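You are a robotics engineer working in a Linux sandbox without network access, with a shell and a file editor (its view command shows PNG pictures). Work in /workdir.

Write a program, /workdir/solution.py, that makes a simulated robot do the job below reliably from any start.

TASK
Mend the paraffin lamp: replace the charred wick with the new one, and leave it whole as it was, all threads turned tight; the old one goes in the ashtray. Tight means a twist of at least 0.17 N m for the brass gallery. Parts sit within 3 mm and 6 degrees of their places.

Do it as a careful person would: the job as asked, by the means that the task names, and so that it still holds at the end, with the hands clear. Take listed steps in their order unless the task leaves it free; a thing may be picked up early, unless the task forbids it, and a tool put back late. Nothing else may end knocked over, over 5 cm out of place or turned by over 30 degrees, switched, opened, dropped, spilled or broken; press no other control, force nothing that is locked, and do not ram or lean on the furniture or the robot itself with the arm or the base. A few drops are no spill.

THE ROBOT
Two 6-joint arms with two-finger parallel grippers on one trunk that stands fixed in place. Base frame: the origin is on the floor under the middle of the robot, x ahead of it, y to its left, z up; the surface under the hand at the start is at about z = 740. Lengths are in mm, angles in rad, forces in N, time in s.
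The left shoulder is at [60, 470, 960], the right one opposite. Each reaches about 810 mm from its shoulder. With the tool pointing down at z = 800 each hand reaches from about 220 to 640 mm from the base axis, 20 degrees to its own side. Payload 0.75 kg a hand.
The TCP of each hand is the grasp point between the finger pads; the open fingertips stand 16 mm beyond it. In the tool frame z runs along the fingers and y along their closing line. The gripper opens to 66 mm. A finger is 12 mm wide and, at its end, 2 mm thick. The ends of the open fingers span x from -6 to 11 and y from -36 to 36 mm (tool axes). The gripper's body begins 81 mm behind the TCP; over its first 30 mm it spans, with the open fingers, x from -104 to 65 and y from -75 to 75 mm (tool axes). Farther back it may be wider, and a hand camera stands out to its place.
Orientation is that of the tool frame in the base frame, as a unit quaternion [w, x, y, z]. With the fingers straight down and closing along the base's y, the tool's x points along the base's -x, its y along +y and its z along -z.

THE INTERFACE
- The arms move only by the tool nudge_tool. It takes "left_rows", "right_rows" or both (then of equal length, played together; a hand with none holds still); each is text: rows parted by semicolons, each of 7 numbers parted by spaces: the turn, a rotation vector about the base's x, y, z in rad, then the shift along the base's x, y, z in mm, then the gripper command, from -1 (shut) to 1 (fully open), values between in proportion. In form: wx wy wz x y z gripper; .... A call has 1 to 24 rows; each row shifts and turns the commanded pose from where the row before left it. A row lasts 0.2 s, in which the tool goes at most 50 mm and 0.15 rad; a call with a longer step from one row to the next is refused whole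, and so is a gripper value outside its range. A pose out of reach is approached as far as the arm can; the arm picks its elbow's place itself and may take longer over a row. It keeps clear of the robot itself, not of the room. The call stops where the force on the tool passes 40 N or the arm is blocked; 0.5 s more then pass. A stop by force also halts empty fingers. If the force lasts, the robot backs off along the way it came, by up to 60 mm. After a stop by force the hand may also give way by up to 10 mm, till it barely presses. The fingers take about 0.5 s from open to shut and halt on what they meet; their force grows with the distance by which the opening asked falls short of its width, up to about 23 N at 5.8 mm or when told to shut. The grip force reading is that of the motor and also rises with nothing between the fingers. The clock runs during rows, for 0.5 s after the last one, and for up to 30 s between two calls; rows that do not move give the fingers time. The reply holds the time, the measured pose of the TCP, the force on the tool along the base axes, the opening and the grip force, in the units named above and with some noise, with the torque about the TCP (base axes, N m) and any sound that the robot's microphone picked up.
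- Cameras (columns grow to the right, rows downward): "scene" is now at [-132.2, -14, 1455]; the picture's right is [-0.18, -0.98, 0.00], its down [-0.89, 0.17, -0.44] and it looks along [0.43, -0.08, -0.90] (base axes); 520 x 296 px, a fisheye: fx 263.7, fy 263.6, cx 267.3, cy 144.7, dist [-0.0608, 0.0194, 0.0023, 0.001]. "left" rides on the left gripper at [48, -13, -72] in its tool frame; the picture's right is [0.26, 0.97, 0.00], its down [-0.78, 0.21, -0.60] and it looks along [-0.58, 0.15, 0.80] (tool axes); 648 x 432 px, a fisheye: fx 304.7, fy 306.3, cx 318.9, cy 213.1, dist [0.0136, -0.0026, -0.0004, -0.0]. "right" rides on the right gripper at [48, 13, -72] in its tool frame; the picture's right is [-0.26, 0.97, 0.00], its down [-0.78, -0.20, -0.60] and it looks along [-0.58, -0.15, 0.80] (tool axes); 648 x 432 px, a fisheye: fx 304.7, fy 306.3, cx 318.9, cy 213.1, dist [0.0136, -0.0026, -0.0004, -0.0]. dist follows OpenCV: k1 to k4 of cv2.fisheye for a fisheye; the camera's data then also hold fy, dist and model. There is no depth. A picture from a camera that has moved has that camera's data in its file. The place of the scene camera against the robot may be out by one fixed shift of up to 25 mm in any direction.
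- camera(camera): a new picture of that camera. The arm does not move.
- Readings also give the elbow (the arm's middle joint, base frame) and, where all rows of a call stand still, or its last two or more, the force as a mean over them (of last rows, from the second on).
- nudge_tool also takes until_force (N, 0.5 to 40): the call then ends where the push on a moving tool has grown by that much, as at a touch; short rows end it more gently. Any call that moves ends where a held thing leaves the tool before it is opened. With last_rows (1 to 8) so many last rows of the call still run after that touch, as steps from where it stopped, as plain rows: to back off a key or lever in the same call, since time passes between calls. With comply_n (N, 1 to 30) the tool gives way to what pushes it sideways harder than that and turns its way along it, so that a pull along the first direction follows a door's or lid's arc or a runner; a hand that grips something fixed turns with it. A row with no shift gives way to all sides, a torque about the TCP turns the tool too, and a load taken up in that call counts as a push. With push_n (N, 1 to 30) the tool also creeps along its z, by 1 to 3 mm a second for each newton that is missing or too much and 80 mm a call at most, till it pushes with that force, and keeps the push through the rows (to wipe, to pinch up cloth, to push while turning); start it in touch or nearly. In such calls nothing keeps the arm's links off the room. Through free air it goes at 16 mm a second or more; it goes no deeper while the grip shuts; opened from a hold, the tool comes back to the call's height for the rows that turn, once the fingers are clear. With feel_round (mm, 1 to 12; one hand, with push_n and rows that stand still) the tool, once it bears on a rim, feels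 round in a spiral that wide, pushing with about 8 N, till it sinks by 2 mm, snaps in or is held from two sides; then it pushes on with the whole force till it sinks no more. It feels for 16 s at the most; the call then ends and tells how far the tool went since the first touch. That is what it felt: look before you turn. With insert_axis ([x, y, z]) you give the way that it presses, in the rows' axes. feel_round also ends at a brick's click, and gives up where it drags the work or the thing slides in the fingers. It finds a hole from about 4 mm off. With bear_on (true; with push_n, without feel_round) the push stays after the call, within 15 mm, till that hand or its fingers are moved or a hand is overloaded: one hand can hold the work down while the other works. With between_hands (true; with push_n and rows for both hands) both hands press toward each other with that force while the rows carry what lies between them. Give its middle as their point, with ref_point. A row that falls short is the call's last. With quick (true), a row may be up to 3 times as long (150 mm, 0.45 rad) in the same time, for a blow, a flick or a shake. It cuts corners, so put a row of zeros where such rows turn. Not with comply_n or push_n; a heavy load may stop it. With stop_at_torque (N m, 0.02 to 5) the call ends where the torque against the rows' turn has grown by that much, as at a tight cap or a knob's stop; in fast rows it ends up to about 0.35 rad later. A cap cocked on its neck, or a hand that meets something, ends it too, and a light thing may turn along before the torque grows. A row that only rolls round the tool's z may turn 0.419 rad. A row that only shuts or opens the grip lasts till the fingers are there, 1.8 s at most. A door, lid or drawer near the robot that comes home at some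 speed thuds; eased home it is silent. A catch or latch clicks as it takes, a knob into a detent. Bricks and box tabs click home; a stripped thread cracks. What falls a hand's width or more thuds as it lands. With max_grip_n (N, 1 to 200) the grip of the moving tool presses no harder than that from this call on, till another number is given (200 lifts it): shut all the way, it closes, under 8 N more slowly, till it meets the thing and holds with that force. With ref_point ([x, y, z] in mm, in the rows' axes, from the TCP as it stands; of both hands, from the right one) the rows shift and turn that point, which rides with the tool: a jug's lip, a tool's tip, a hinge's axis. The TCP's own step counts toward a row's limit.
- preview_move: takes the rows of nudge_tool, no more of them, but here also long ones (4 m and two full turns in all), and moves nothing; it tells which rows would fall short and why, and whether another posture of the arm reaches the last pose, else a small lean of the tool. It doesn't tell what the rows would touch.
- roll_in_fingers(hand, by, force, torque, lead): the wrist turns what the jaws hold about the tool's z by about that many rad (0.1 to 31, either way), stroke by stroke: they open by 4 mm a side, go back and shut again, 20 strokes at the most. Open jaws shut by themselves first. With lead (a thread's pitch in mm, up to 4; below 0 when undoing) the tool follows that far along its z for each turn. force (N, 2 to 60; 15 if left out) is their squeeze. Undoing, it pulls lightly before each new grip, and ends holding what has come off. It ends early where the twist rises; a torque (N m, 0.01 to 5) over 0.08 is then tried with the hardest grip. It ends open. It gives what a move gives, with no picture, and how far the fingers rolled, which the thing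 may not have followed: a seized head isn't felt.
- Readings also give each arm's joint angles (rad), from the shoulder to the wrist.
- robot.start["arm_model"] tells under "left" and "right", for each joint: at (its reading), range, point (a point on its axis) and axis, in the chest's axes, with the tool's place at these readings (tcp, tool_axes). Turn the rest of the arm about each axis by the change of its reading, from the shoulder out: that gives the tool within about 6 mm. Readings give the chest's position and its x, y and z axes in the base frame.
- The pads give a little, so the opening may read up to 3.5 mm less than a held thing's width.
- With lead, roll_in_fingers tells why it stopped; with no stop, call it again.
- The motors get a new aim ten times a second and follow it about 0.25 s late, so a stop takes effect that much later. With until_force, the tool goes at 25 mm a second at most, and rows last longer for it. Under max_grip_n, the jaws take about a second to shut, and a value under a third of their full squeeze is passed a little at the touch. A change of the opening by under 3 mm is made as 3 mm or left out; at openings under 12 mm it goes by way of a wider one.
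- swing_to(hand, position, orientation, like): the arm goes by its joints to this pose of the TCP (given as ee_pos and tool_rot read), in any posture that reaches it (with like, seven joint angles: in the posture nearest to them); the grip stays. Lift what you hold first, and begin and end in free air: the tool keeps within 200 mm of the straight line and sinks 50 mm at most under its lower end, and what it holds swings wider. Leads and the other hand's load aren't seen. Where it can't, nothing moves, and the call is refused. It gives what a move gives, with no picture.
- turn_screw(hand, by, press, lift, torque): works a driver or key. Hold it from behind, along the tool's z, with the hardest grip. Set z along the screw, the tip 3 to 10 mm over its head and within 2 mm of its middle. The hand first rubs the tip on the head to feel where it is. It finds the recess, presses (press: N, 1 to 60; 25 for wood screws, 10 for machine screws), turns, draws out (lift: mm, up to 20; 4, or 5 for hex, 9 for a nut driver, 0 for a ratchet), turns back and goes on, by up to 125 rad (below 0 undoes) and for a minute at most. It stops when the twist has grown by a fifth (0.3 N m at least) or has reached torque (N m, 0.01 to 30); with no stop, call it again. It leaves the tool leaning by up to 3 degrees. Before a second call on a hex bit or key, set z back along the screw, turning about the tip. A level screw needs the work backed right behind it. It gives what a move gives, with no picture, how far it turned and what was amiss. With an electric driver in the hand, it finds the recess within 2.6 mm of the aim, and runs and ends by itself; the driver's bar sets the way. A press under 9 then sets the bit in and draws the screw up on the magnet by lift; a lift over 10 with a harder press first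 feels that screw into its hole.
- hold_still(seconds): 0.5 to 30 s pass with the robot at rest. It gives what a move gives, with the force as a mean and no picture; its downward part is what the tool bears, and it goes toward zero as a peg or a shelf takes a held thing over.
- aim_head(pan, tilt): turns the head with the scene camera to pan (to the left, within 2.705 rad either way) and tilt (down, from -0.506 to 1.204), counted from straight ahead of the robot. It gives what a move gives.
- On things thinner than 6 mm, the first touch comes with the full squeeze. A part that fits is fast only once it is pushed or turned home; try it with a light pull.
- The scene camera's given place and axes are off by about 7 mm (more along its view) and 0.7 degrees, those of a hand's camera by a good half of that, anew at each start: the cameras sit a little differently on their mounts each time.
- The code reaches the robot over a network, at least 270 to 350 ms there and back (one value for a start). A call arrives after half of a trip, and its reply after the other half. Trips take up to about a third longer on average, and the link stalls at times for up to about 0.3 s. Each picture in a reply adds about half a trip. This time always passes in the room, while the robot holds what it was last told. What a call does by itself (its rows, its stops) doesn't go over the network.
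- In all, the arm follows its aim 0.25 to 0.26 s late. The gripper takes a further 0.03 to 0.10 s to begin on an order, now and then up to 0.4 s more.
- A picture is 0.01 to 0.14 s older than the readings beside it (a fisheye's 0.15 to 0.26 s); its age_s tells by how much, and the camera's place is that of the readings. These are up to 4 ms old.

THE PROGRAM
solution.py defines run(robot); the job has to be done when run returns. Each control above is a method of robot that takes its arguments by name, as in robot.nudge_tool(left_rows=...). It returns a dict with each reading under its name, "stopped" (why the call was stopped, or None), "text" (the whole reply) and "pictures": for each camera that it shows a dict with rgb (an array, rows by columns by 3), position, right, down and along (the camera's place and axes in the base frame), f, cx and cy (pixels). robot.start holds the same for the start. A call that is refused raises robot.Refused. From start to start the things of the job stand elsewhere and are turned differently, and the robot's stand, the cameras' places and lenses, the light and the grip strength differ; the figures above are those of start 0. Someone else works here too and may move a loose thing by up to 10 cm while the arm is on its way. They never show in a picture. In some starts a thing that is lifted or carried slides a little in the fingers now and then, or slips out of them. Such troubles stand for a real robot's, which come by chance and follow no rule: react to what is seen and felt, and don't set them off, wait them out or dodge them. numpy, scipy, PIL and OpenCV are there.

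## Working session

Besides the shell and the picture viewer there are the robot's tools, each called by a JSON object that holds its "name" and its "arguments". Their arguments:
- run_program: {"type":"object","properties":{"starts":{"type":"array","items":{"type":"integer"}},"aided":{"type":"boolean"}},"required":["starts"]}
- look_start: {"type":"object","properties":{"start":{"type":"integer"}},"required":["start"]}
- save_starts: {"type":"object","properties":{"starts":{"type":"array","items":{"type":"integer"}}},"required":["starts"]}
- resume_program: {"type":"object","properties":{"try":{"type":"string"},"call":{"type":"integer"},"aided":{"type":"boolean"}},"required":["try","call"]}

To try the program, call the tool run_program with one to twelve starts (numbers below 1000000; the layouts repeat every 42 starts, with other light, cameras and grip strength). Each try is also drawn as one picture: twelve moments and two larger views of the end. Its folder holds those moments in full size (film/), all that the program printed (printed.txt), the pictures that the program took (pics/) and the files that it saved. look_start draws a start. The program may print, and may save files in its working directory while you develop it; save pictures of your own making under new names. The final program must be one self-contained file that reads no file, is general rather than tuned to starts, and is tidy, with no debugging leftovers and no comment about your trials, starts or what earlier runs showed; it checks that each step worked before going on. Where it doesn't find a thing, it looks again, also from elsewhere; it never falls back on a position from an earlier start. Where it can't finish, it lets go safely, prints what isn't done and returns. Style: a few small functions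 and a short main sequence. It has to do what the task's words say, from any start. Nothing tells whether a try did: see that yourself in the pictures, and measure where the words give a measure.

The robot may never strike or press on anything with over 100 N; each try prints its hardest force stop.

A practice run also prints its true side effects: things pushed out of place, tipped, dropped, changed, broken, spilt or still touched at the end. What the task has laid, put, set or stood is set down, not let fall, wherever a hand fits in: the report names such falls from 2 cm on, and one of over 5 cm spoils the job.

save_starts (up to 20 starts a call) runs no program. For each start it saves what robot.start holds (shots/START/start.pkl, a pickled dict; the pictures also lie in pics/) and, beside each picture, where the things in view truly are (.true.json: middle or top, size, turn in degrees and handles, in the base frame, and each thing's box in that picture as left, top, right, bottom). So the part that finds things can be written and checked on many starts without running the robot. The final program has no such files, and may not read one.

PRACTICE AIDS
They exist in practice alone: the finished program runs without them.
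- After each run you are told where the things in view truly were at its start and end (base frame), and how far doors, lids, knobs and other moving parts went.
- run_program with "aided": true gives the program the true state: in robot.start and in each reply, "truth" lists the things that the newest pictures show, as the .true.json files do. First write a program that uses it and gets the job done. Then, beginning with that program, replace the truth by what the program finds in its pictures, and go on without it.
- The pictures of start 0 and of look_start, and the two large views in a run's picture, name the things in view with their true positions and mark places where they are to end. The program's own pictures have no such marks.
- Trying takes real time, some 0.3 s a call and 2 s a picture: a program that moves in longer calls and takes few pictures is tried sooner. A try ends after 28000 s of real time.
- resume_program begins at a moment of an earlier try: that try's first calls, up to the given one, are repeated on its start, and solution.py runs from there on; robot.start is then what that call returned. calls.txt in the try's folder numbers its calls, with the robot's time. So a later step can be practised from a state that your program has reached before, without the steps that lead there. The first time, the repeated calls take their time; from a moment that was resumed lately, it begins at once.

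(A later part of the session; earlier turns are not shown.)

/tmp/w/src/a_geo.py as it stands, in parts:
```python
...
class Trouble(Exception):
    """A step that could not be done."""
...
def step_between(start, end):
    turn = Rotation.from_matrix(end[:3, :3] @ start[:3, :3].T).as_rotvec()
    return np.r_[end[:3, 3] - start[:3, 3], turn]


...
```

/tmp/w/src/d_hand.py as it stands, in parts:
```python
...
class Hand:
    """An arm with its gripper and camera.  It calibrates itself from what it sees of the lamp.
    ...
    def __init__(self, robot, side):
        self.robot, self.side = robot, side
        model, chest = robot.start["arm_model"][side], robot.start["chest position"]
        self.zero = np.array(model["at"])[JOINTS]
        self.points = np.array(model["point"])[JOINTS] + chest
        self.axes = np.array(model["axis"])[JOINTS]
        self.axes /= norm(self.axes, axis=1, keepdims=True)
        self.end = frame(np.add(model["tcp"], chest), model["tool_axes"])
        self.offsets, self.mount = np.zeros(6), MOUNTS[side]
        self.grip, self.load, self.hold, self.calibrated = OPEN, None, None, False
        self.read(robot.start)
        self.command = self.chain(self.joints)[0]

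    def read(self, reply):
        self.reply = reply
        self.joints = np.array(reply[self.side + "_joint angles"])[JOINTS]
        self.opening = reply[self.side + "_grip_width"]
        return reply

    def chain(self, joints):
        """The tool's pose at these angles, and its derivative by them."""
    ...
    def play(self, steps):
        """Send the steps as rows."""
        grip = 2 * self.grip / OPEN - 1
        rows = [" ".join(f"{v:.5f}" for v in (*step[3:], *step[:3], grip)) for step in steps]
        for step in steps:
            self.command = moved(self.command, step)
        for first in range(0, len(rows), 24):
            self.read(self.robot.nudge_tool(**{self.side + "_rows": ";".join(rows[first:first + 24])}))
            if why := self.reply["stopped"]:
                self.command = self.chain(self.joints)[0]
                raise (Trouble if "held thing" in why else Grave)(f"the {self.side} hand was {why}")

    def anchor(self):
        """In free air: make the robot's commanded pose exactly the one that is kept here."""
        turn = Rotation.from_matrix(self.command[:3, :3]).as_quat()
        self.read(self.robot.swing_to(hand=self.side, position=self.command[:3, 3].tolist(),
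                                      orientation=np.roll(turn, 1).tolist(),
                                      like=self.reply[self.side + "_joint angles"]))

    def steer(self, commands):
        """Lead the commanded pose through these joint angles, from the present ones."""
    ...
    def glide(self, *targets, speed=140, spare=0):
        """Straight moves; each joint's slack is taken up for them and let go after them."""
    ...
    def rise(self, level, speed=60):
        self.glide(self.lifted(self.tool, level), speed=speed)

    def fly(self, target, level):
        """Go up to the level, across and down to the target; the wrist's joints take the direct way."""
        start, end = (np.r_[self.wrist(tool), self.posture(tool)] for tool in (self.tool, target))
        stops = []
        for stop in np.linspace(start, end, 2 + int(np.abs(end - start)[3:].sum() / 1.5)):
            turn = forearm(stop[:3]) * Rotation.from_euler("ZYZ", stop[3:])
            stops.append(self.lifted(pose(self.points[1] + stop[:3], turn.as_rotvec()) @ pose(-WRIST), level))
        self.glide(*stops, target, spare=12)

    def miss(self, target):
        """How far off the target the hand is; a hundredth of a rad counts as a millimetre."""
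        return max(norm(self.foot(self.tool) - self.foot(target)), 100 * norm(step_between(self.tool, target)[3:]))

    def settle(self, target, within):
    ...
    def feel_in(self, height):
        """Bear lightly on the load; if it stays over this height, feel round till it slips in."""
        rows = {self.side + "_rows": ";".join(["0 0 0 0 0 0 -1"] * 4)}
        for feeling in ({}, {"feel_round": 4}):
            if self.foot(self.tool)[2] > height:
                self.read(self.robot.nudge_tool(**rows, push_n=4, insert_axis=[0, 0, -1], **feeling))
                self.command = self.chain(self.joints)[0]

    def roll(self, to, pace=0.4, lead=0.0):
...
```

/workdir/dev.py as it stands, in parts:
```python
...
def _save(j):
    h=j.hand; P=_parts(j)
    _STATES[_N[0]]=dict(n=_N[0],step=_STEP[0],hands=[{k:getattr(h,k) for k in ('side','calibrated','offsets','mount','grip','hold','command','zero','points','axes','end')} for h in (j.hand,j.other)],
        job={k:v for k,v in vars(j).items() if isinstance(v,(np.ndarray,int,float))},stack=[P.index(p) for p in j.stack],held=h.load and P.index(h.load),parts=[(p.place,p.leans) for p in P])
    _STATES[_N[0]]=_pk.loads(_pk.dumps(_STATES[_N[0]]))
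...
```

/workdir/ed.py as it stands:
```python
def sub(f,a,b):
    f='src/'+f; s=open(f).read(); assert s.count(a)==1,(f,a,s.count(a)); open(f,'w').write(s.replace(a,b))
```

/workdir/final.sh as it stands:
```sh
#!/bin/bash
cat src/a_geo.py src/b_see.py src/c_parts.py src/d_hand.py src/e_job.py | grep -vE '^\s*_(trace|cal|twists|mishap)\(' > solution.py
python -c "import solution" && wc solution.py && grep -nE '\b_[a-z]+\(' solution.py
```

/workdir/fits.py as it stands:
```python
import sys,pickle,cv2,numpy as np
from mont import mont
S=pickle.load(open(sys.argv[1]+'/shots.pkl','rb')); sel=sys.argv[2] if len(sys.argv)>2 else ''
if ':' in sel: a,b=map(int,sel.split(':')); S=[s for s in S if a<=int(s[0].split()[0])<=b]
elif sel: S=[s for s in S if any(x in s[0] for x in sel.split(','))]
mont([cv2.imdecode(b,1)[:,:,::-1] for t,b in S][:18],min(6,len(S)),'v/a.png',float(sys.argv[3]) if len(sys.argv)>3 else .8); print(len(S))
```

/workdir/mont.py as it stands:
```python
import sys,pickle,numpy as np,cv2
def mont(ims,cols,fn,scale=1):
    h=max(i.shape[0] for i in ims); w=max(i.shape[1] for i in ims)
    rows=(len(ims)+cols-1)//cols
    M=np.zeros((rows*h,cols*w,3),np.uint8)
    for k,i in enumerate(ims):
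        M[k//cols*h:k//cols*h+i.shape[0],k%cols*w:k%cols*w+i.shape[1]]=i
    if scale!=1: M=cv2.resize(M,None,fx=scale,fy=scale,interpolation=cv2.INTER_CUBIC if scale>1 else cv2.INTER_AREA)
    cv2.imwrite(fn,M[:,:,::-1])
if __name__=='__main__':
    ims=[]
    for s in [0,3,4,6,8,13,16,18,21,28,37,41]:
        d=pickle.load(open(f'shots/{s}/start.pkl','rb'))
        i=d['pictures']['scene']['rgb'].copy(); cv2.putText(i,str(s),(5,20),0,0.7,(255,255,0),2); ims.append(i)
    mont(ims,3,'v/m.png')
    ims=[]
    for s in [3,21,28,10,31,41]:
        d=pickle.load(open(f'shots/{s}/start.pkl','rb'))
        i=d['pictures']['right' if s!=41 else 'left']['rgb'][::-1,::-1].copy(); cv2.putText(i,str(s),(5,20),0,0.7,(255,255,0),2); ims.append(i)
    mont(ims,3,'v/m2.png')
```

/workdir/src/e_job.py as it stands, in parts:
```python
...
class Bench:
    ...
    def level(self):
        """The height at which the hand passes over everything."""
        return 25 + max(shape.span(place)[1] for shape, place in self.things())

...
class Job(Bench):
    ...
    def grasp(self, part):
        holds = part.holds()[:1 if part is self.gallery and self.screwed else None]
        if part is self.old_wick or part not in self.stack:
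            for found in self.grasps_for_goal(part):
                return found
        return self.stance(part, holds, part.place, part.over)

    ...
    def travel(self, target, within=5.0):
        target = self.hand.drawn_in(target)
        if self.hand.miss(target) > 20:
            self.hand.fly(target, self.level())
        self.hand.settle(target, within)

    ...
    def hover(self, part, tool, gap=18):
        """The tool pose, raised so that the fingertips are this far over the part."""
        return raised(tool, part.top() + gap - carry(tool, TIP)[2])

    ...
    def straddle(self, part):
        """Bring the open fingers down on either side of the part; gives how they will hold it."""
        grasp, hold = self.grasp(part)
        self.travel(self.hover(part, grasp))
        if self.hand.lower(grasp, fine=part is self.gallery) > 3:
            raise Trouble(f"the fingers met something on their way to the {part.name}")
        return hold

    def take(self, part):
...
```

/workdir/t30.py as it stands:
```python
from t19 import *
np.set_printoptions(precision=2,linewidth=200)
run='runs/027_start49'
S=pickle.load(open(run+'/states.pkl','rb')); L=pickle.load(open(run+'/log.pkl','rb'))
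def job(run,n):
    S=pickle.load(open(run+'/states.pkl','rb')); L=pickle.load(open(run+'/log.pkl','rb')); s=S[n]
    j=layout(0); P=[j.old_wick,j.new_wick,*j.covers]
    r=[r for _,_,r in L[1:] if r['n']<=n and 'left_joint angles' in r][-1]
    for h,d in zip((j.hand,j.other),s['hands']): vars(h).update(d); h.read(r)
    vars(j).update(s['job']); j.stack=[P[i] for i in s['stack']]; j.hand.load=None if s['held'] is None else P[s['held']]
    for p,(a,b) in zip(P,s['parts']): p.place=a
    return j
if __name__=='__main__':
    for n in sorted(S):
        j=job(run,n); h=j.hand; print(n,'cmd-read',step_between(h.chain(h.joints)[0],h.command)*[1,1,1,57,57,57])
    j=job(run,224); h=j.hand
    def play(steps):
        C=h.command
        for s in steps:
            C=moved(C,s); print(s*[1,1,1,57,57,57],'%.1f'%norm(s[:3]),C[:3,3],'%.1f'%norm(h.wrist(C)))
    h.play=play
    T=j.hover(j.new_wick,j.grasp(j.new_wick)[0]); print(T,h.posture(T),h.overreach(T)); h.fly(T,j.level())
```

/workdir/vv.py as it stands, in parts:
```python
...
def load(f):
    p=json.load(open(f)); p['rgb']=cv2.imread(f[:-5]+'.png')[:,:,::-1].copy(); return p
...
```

```bash
cd /workdir && grep -nE '!!' runs/036_start37/trace.txt | cut -c1-260 | head -20; python - <<'E'
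from t30 import *
import glob
for run in sorted(glob.glob('runs/03[0356]_start*')):
    try: S=pickle.load(open(run+'/states.pkl','rb')); L=pickle.load(open(run+'/log.pkl','rb'))
    except Exception: continue
    out=[]
    for n in sorted(S):
        if n<15: continue
        d=S[n]['hands'][0]
        r=[r for _,_,r in L[1:] if r['n']<=n and 'left_joint angles' in r][-1]
        h=Hand.__new__(Hand); vars(h).update(d); h.read(r)
        e=step_between(h.chain(h.joints)[0],h.command); out.append((n,norm(e[:3]),np.degrees(norm(np.cross(h.chain(h.joints)[0][:3,2],h.command[:3,2])))))
    o=np.array(out); print(run[5:],'median pos %.1f ang %.2f | max pos %.1f ang %.2f at %d'%(*np.median(o[:,1:],0),*o[:,1:].max(0),o[o[:,2].argmax(),0]))
    if run.endswith('036_start37'): print(o.round(1)[:,[0,1,2]].tolist()[:45])
E
```

```text
263:   [183] !! nudge_tool stopped=None ['left hand out of reach, approached as far as the arm can: row 11 (row 11: the arm is stretched; short by 4.0 mm and 0.052 rad)']
1250:   [739] !! nudge_tool stopped=stopped in row 8 (left hand): the held thing left the tool; the commanded pose is now the measured one ['stopped in row 8 (left hand): the held thing left the tool; the commanded pose is now the measured one']
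1566:   [967] !! nudge_tool stopped=stopped in row 4 (left hand): it sank and bears again, or is held from two sides; the commanded pose is now the measured one ['the left tool went since the first touch: [-1.2, -0.4, -11.9]', 'stopped in row 4 (left hand): it
030_start22 median pos 4.9 ang 1.06 | max pos 8.2 ang 1.87 at 403
033_start20 median pos 13.4 ang 1.87 | max pos 170.2 ang 26.70 at 528
033_start21 median pos 14.5 ang 1.67 | max pos 164.4 ang 4.91 at 354
033_start23 median pos 11.4 ang 1.41 | max pos 23.4 ang 2.58 at 171
033_start24 median pos 566.6 ang 14.96 | max pos 2289.9 ang 57.28 at 305
033_start32 median pos 11.9 ang 1.50 | max pos 27.2 ang 3.02 at 570
033_start33 median pos 13.9 ang 1.85 | max pos 29.2 ang 2.99 at 176
033_start34 median pos 11.1 ang 1.38 | max pos 26.0 ang 2.32 at 215
033_start36 median pos 14.2 ang 1.87 | max pos 25.3 ang 2.45 at 174
033_start39 median pos 15.0 ang 1.78 | max pos 127.8 ang 12.19 at 699
033_start40 median pos 16.6 ang 2.08 | max pos 40.2 ang 4.60 at 642
033_start42 median pos 3058.0 ang 34.11 | max pos 3666.3 ang 57.28 at 435
033_start55 median pos 14.2 ang 1.69 | max pos 28.7 ang 2.58 at 99
035_start20 median pos 10.1 ang 1.57 | max pos 23.5 ang 3.40 at 588
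035_start21 median pos 10.5 ang 1.61 | max pos 29.2 ang 2.77 at 655
035_start23 median pos 7.0 ang 1.58 | max pos 27.9 ang 3.10 at 812
035_start24 median pos 13.3 ang 1.68 | max pos 25.0 ang 2.45 at 338
035_start28 median pos 13.1 ang 1.73 | max pos 27.6 ang 2.79 at 184
035_start31 median pos 5.7 ang 0.66 | max pos 17.3 ang 3.60 at 334
035_start33 median pos 19.7 ang 2.23 | max pos 127.7 ang 9.54 at 773
035_start36 median pos 11.0 ang 1.46 | max pos 29.6 ang 2.46 at 103
035_start37 median pos 17.2 ang 1.84 | max pos 28.1 ang 2.55 at 180
035_start40 median pos 5.6 ang 0.67 | max pos 18.0 ang 3.02 at 223
035_start42 median pos 8.3 ang 1.40 | max pos 26.8 ang 2.60 at 171
035_start55 median pos 15.7 ang 1.88 | max pos 233.9 ang 19.24 at 652
036_start13 median pos 17.1 ang 1.89 | max pos 113.5 ang 5.42 at 582
036_start16 median pos 8.5 ang 1.79 | max pos 25.7 ang 3.00 at 612
036_start18 median pos 11.4 ang 1.45 | max pos 19.1 ang 1.93 at 229
036_start26 median pos 15.3 ang 1.86 | max pos 116.0 ang 19.42 at 652
036_start28 median pos 16.0 ang 1.66 | max pos 28.0 ang 2.40 at 187
036_start29 median pos 9.7 ang 1.53 | max pos 25.4 ang 2.56 at 582
036_start3 median pos 14.4 ang 1.58 | max pos 27.5 ang 2.31 at 172
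036_start35 median pos 15.0 ang 1.85 | max pos 111.7 ang 3.55 at 551
036_start37 median pos 16.7 ang 1.96 | max pos 102.8 ang 3.75 at 592
[[16.0, 12.7, 1.5], [25.0, 16.9, 2.0], [41.0, 7.2, 1.1], [46.0, 16.5, 2.1], [54.0, 16.0, 1.8], [69.0, 14.9, 1.9], [71.0, 12.0, 1.9], [97.0, 19.0, 2.4], [111.0, 9.2, 1.4], [113.0, 11.3, 1.8], [122.0, 18.8, 2.0], [137.0, 17.8, 1.9], [145.0, 15.5, 1.9], [169.0, 25.7, 2.4], [172.0, 17.0, 1.9], [198.0, 91.6, 0.7], [207.0, 94.2, 3.3], [232.0, 101.4, 3.3], [240.0, 100.9, 3.3], [242.0, 101.3, 2.8], [252.0, 101.4, 2.8], [267.0, 100.0, 1.8], [305.0, 96.9, 3.3], [325.0, 85.3, 2.7], [335.0, 88.6, 3.3], [347.0, 83.6, 3.5], [365.0, 100.3, 3.4], [396.0, 90.8, 3.7], [399.0, 96.5, 3.5], [427.0, 91.2, 3.5], [430.0, 102.8, 3.3], [467.0, 90.8, 3.7], [540.0, 92.3, 3.7], [542.0, 99.3, 3.4], [547.0, 95.9, 3.3], [577.0, 98.5, 3.4], [592.0, 94.5, 3.7], [594.0, 98.0, 3.4], [633.0, 92.0, 3.4], [703.0, 96.6, 3.6], [705.0, 96.7, 3.7], [712.0, 93.7, 3.5], [739.0, 0.0, 0.0], [741.0, 17.0, 1.0], [746.0, 14.5, 0.4]]
036_start38 median pos 10.8 ang 1.58 | max pos 20.6 ang 2.33 at 174
036_start4 median pos 15.5 ang 1.64 | max pos 117.7 ang 2.57 at 179
036_start40 median pos 13.5 ang 1.76 | max pos 21.8 ang 2.52 at 17
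```

```bash
cd /workdir && awk '/SCATTER/{f=1} f' runs/036_start28/trace.txt | grep -vE "truth (burner|opal|charred|dish|ashtray|glass|brass|lamp)" | head -42 | cut -c1-150; grep -B12 SCATTER runs/036_start28/trace.txt | grep "truth wick" | tail -2; echo; grep -B4 -A2 "met something on their way to the chimney" runs/036_start37/trace.txt | grep -E "lower ->|met" | cut -c1-150
```

```text
   [1023] lower -> 4.9 foot [515.7 340.8 756. ] z [-23.3 -40.5 -33.2] j6 -2.353 w 65.6 F [-2.3, -0.2, 4.1] T [-0.04, -0.21, 0.09]
the fingers met something on their way to the chimney
   [1050] lower -> 5.1 foot [515.  339.8 756.6] z [-24.2 -40.7 -32.3] j6 -2.351 w 65.6 F [7.8, 1.0, 2.6] T [0.02, -0.16, 0.11]
the fingers met something on their way to the chimney
   [1077] lower -> 3.9 foot [516.9 340.2 756.3] z [-23.5 -40.6 -32.9] j6 -2.356 w 65.6 F [-6.3, -1.3, 6.3] T [-0.05, -0.22, 0.09]
the fingers met something on their way to the chimney
   [1105] lower -> 3.6 foot [515.7 340.8 756.3] z [-23.6 -40.5 -33. ] j6 -2.358 w 65.6 F [8.0, 1.0, 2.1] T [0.04, -0.15, 0.07]
the fingers met something on their way to the chimney
```

```bash
cd /workdir && python - <<'E'
from ed import sub
sub('d_hand.py','''        self.command = self.chain(self.joints)[0]

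    def read(''','''        self.lose_track()

    def lose_track(self):
        """The commanded pose is known only roughly from here on, till the hand is anchored."""
        self.command, self.adrift = self.chain(self.joints)[0], True

    def read(''')
sub('d_hand.py','''            if why := self.reply["stopped"]:
                self.command = self.chain(self.joints)[0]
                raise (Trouble if "held thing" in why else Grave)(f"the {self.side} hand was {why}")
''','''            if why := self.reply["stopped"]:
                self.lose_track()
                raise (Trouble if "held thing" in why else Grave)(f"the {self.side} hand was {why}")
            if "out of reach" in self.reply["text"]:
                return self.lose_track()
''')
sub('d_hand.py','''                                      like=self.reply[self.side + "_joint angles"]))
''','''                                      like=self.reply[self.side + "_joint angles"]))
        self.adrift = False
''')
sub('d_hand.py','''insert_axis=[0, 0, -1], **feeling))
                self.command = self.chain(self.joints)[0]
''','''insert_axis=[0, 0, -1], **feeling))
                self.lose_track()
''')
sub('e_job.py','''        grasp, hold = self.grasp(part)
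        self.travel(self.hover(part, grasp))
''','''        grasp, hold = self.grasp(part)
        if part is self.gallery and self.hand.adrift:       # its thread needs a true axis to roll about
            self.hand.rise(self.level() + 25)
            self.hand.anchor()
        self.travel(self.hover(part, grasp))
''')
E
sed -i "s/'grip','hold','command',/'grip','hold','command','adrift',/; s/held=h.load and P.index(h.load)/held=P.index(h.load) if h.load in P else None/" dev.py; grep -n "def play" -A14 src/d_hand.py; python - <<'E'
import pickle
L=pickle.load(open('/workdir/runs/036_start37/log.pkl','rb'))
for a,k,r in L[1:]:
    if r['n'] in (182,183,184,185): print(r['n'],a,len(k.get('left_rows','').split(';')),r['t'],r['left_ee_pos'],[l for l in r['text'].split('\n') if 'reach' in l])
E
```

```text
147:    def play(self, steps):
148-        """Send the steps as rows."""
149-        grip = 2 * self.grip / OPEN - 1
150-        rows = [" ".join(f"{v:.5f}" for v in (*step[3:], *step[:3], grip)) for step in steps]
151-        for step in steps:
152-            self.command = moved(self.command, step)
153-        for first in range(0, len(rows), 24):
154-            self.read(self.robot.nudge_tool(**{self.side + "_rows": ";".join(rows[first:first + 24])}))
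155-            if why := self.reply["stopped"]:
156-                self.lose_track()
157-                raise (Trouble if "held thing" in why else Grave)(f"the {self.side} hand was {why}")
158-            if "out of reach" in self.reply["text"]:
159-                return self.lose_track()
160-
161-    def anchor(self):
182 nudge_tool 24 322.4 [500.2, 44.5, 928.7] []
183 nudge_tool 24 325.5 [488.1, 45.4, 931.4] ['left hand out of reach, approached as far as the arm can: row 11 (row 11: the arm is stretched; short by 4.0 mm and 0.052 rad)']
184 nudge_tool 19 330.1 [476.8, 52.5, 808.5] []
185 nudge_tool 4 331.8 [481.1, 45.8, 814.5] []
```

```bash
cd /workdir && python - <<'E'
from ed import sub
sub('d_hand.py','''            if "out of reach" in self.reply["text"]:
                return self.lose_track()
''','''            if self.fell_short():
                return self.lose_track()

    def fell_short(self):
        return "out of reach" in self.reply["text"]
''')
sub('d_hand.py','''        self.glide(*stops, target, spare=12)
''','''        self.glide(*stops, target, spare=12)
        if self.fell_short():
            if not tries:
                raise Trouble(f"the {self.side} hand finds no way to {target[:3, 3].round()}")
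            self.fly(target, level, tries - 1)
''')
sub('d_hand.py','def fly(self, target, level):','def fly(self, target, level, tries=3):')
E
sed -n '/step 7/,$p' runs/036_start28/trace.txt | grep -vE "truth (burner|opal|charred|dish|ashtray|glass|brass|lamp)" | head -48 | cut -c1-150; grep "truth wick" runs/036_start28/trace.txt | cut -c1-100
```

```text
== [187] t=332 step 7 attempt new wick
the left hand can't get at [540. -17. 756.]
   [197] fit Fingers at [-2.   1.6  2.7] d=[-2.   1.6  2.7] tilt 0.6 sup 0.92/0.00 n 424 (0.4s)
   [197] fit FONT at [425.8  34.7 752. ] d=[11.2  3.2  2.8] tilt 1.8 sup 0.70/0.00 n 324 (1.1s)
   [197] fit FONT at [427.5  32.7 750.3] d=[12.8  1.2  1.1] tilt 1.9 sup 0.68/0.00 n 325 (1.1s)
   [197] fit FONT at [426.3  31.8 746.9] d=[11.6  0.3 -2.3] tilt 1.6 sup 0.75/0.00 n 318 (1.1s)
   [197] fit FONT at [423.2  37.5 752.9] d=[8.5 6.  3.6] tilt 1.8 sup 0.72/0.52 n 329 (1.2s)
cal right off [0. 0. 0. 0. 0. 0.] mount [ 2.4 -0.9 -2.6  0.3 -0.3  0.4] lamp [415.9  27.6 746.5] n 4 cost 7.2
the right hand can't get at [540. -17. 756.]
   [199] travel foot [522.3  -5.7 787.3] z [  4.3  23.7 -52. ] j6 -0.798 w 52.9 F [-4.8, -3.9, 0.4] T [-0.04, -0.06, -0.04]
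      [200] lower [-0.  -0.2 24.6] 0.0 [-12.4, -10.4, 3.0]
      [201] lower [ 0.5 -0.5 16.3] 0.0 [-11.1, -8.8, 3.4]
      [202] truth wick [517.0, 3.0, 769.0] yaw -143.0 tilt 0 foot 749.0
      [202] lower [ 1.7  0.8 11.3] 0.0 [-0.5, -0.3, 3.9]
      [203] lower [1.2 0.  4.7] 0.0 [1.2, 1.1, 3.6]
      [204] lower [-0.3 -1.2  0.6] 0.0 [-1.8, -1.2, 2.8]
   [205] lower -> 0.6 foot [522.2  -5.4 757.4] z [  4.6  24.  -51.8] j6 -0.827 w 52.9 F [-11.4, -9.7, 1.9] T [0.0, -0.09, -0.06]
   [205] straddle foot [522.2  -5.4 757.4] z [  4.6  24.  -51.8] j6 -0.827 w 52.9 F [-11.4, -9.7, 1.9] T [0.0, -0.09, -0.06]
      [206] truth wick [572.0, -13.0, 752.0] yaw 43.0 tilt 74 foot 734.0
Traceback (most recent call last):
  File "solution.py", line 1509, in run
    try: _run(r)
         ~~~~^^^
  File "solution.py", line 1376, in run
    job.attempt(*steps[0])
    ~~~~~~~~~~~^^^^^^^^^^^
  File "solution.py", line 1490, in g
    try: f(j,*a)
         ~^^^^^^
  File "solution.py", line 1404, in attempt
    _att(j,lambda p:_scatter(j,p,home),part); _save(j)
    ~~~~^^^^^^^^^^^^^^^^^^^^^^^^^^^^^^^^^^^^
  File "solution.py", line 1347, in attempt
    self.reach_otherwise(part)
    ~~~~~~~~~~~~~~~~~~~~^^^^^^
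  File "solution.py", line 1338, in reach_otherwise
    return self.bring_out(part, heap)
           ~~~~~~~~~~~~~~^^^^^^^^^^^^
  File "solution.py", line 1328, in bring_out
    self.recover(part)
    ~~~~~~~~~~~~^^^^^^
  File "solution.py", line 1497, in g
    if save: _save(s)
             ~~~~~^^^
  File "solution.py", line 1473, in _save
    job={k:v for k,v in vars(j).items() if isinstance(v,(np.ndarray,int,float))},stack=[P.index(p) for p in j.stack],held=h.load and P.index(h.load),p
                                                                                                                                     ~~~~~~~^^^^^^^^
ValueError: <<run_path>.Part object at 0x7f5408170270> is not in list
      [12] truth wick [516.0, 3.0, 769.0] yaw -143.0 tilt 0 foot 749.0
      [202] truth wick [517.0, 3.0, 769.0] yaw -143.0 tilt 0 foot 749.0
      [206] truth wick [572.0, -13.0, 752.0] yaw 43.0 tilt 74 foot 734.0
```

```bash
cd /workdir && sed -n '/step 6/,/step 7/p' runs/036_start28/trace.txt | grep -E "fit WICK|blue|step" | cut -c1-150; python fits.py runs/036_start28 WICK 0.9
```

```text
== [138] t=244 step 6 attempt charred wick
   [140] fit WICK at [ 319.6 -204.2  749.2] d=[ -56.5 -128.6    2.6] tilt 0.1 sup 0.38/0.37 n 47 (0.4s)
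   [140] fit WICK at [ 319.4 -249.9  755.8] d=[ -76.6 -174.3    2.3] tilt 76.0 sup 0.54/0.53 n 40 (4.4s)
   [142] fit WICK at [ 326.1 -242.3  755.2] d=[-12.9 -12.3  -0.7] tilt 76.5 sup 0.38/0.37 n 85 (0.6s)
   [144] fit WICK at [517.8  -0.9 748.8] d=[141.5 -29.1   2.3] tilt 0.1 sup 0.36/0.29 n 62 (0.4s)
   [144] fit WICK at [545.9 -15.9 755.4] d=[149.7 -44.1   2. ] tilt 76.4 sup 0.53/0.49 n 52 (4.2s)
   [146] fit WICK at [539.6 -17.2 755.7] d=[ -8.8 -10.9   0.1] tilt 77.2 sup 0.45/0.44 n 90 (0.6s)
   [148] blue [ 325.3 -230.5  749. ]
   [166] fit WICK at [ 316.7 -208.1  789.7] d=[ 0.8 -4.2 -1.3] tilt 2.5 sup 0.67/0.00 n 232 (0.2s)
   [166] blue [ 327.3 -237.5  749. ]
   [187] fit WICK at [ 320.  -219.   753.4] d=[-0.3 -0.1 -0.7] tilt 1.1 sup 0.64/0.00 n 224 (0.1s)
   [187] fit WICK at [ 319.9 -219.1  753.6] d=[-0.3 -0.1 -0.4] tilt 1.7 sup 0.67/0.00 n 222 (0.2s)
== [187] t=332 step 7 attempt new wick
10
```

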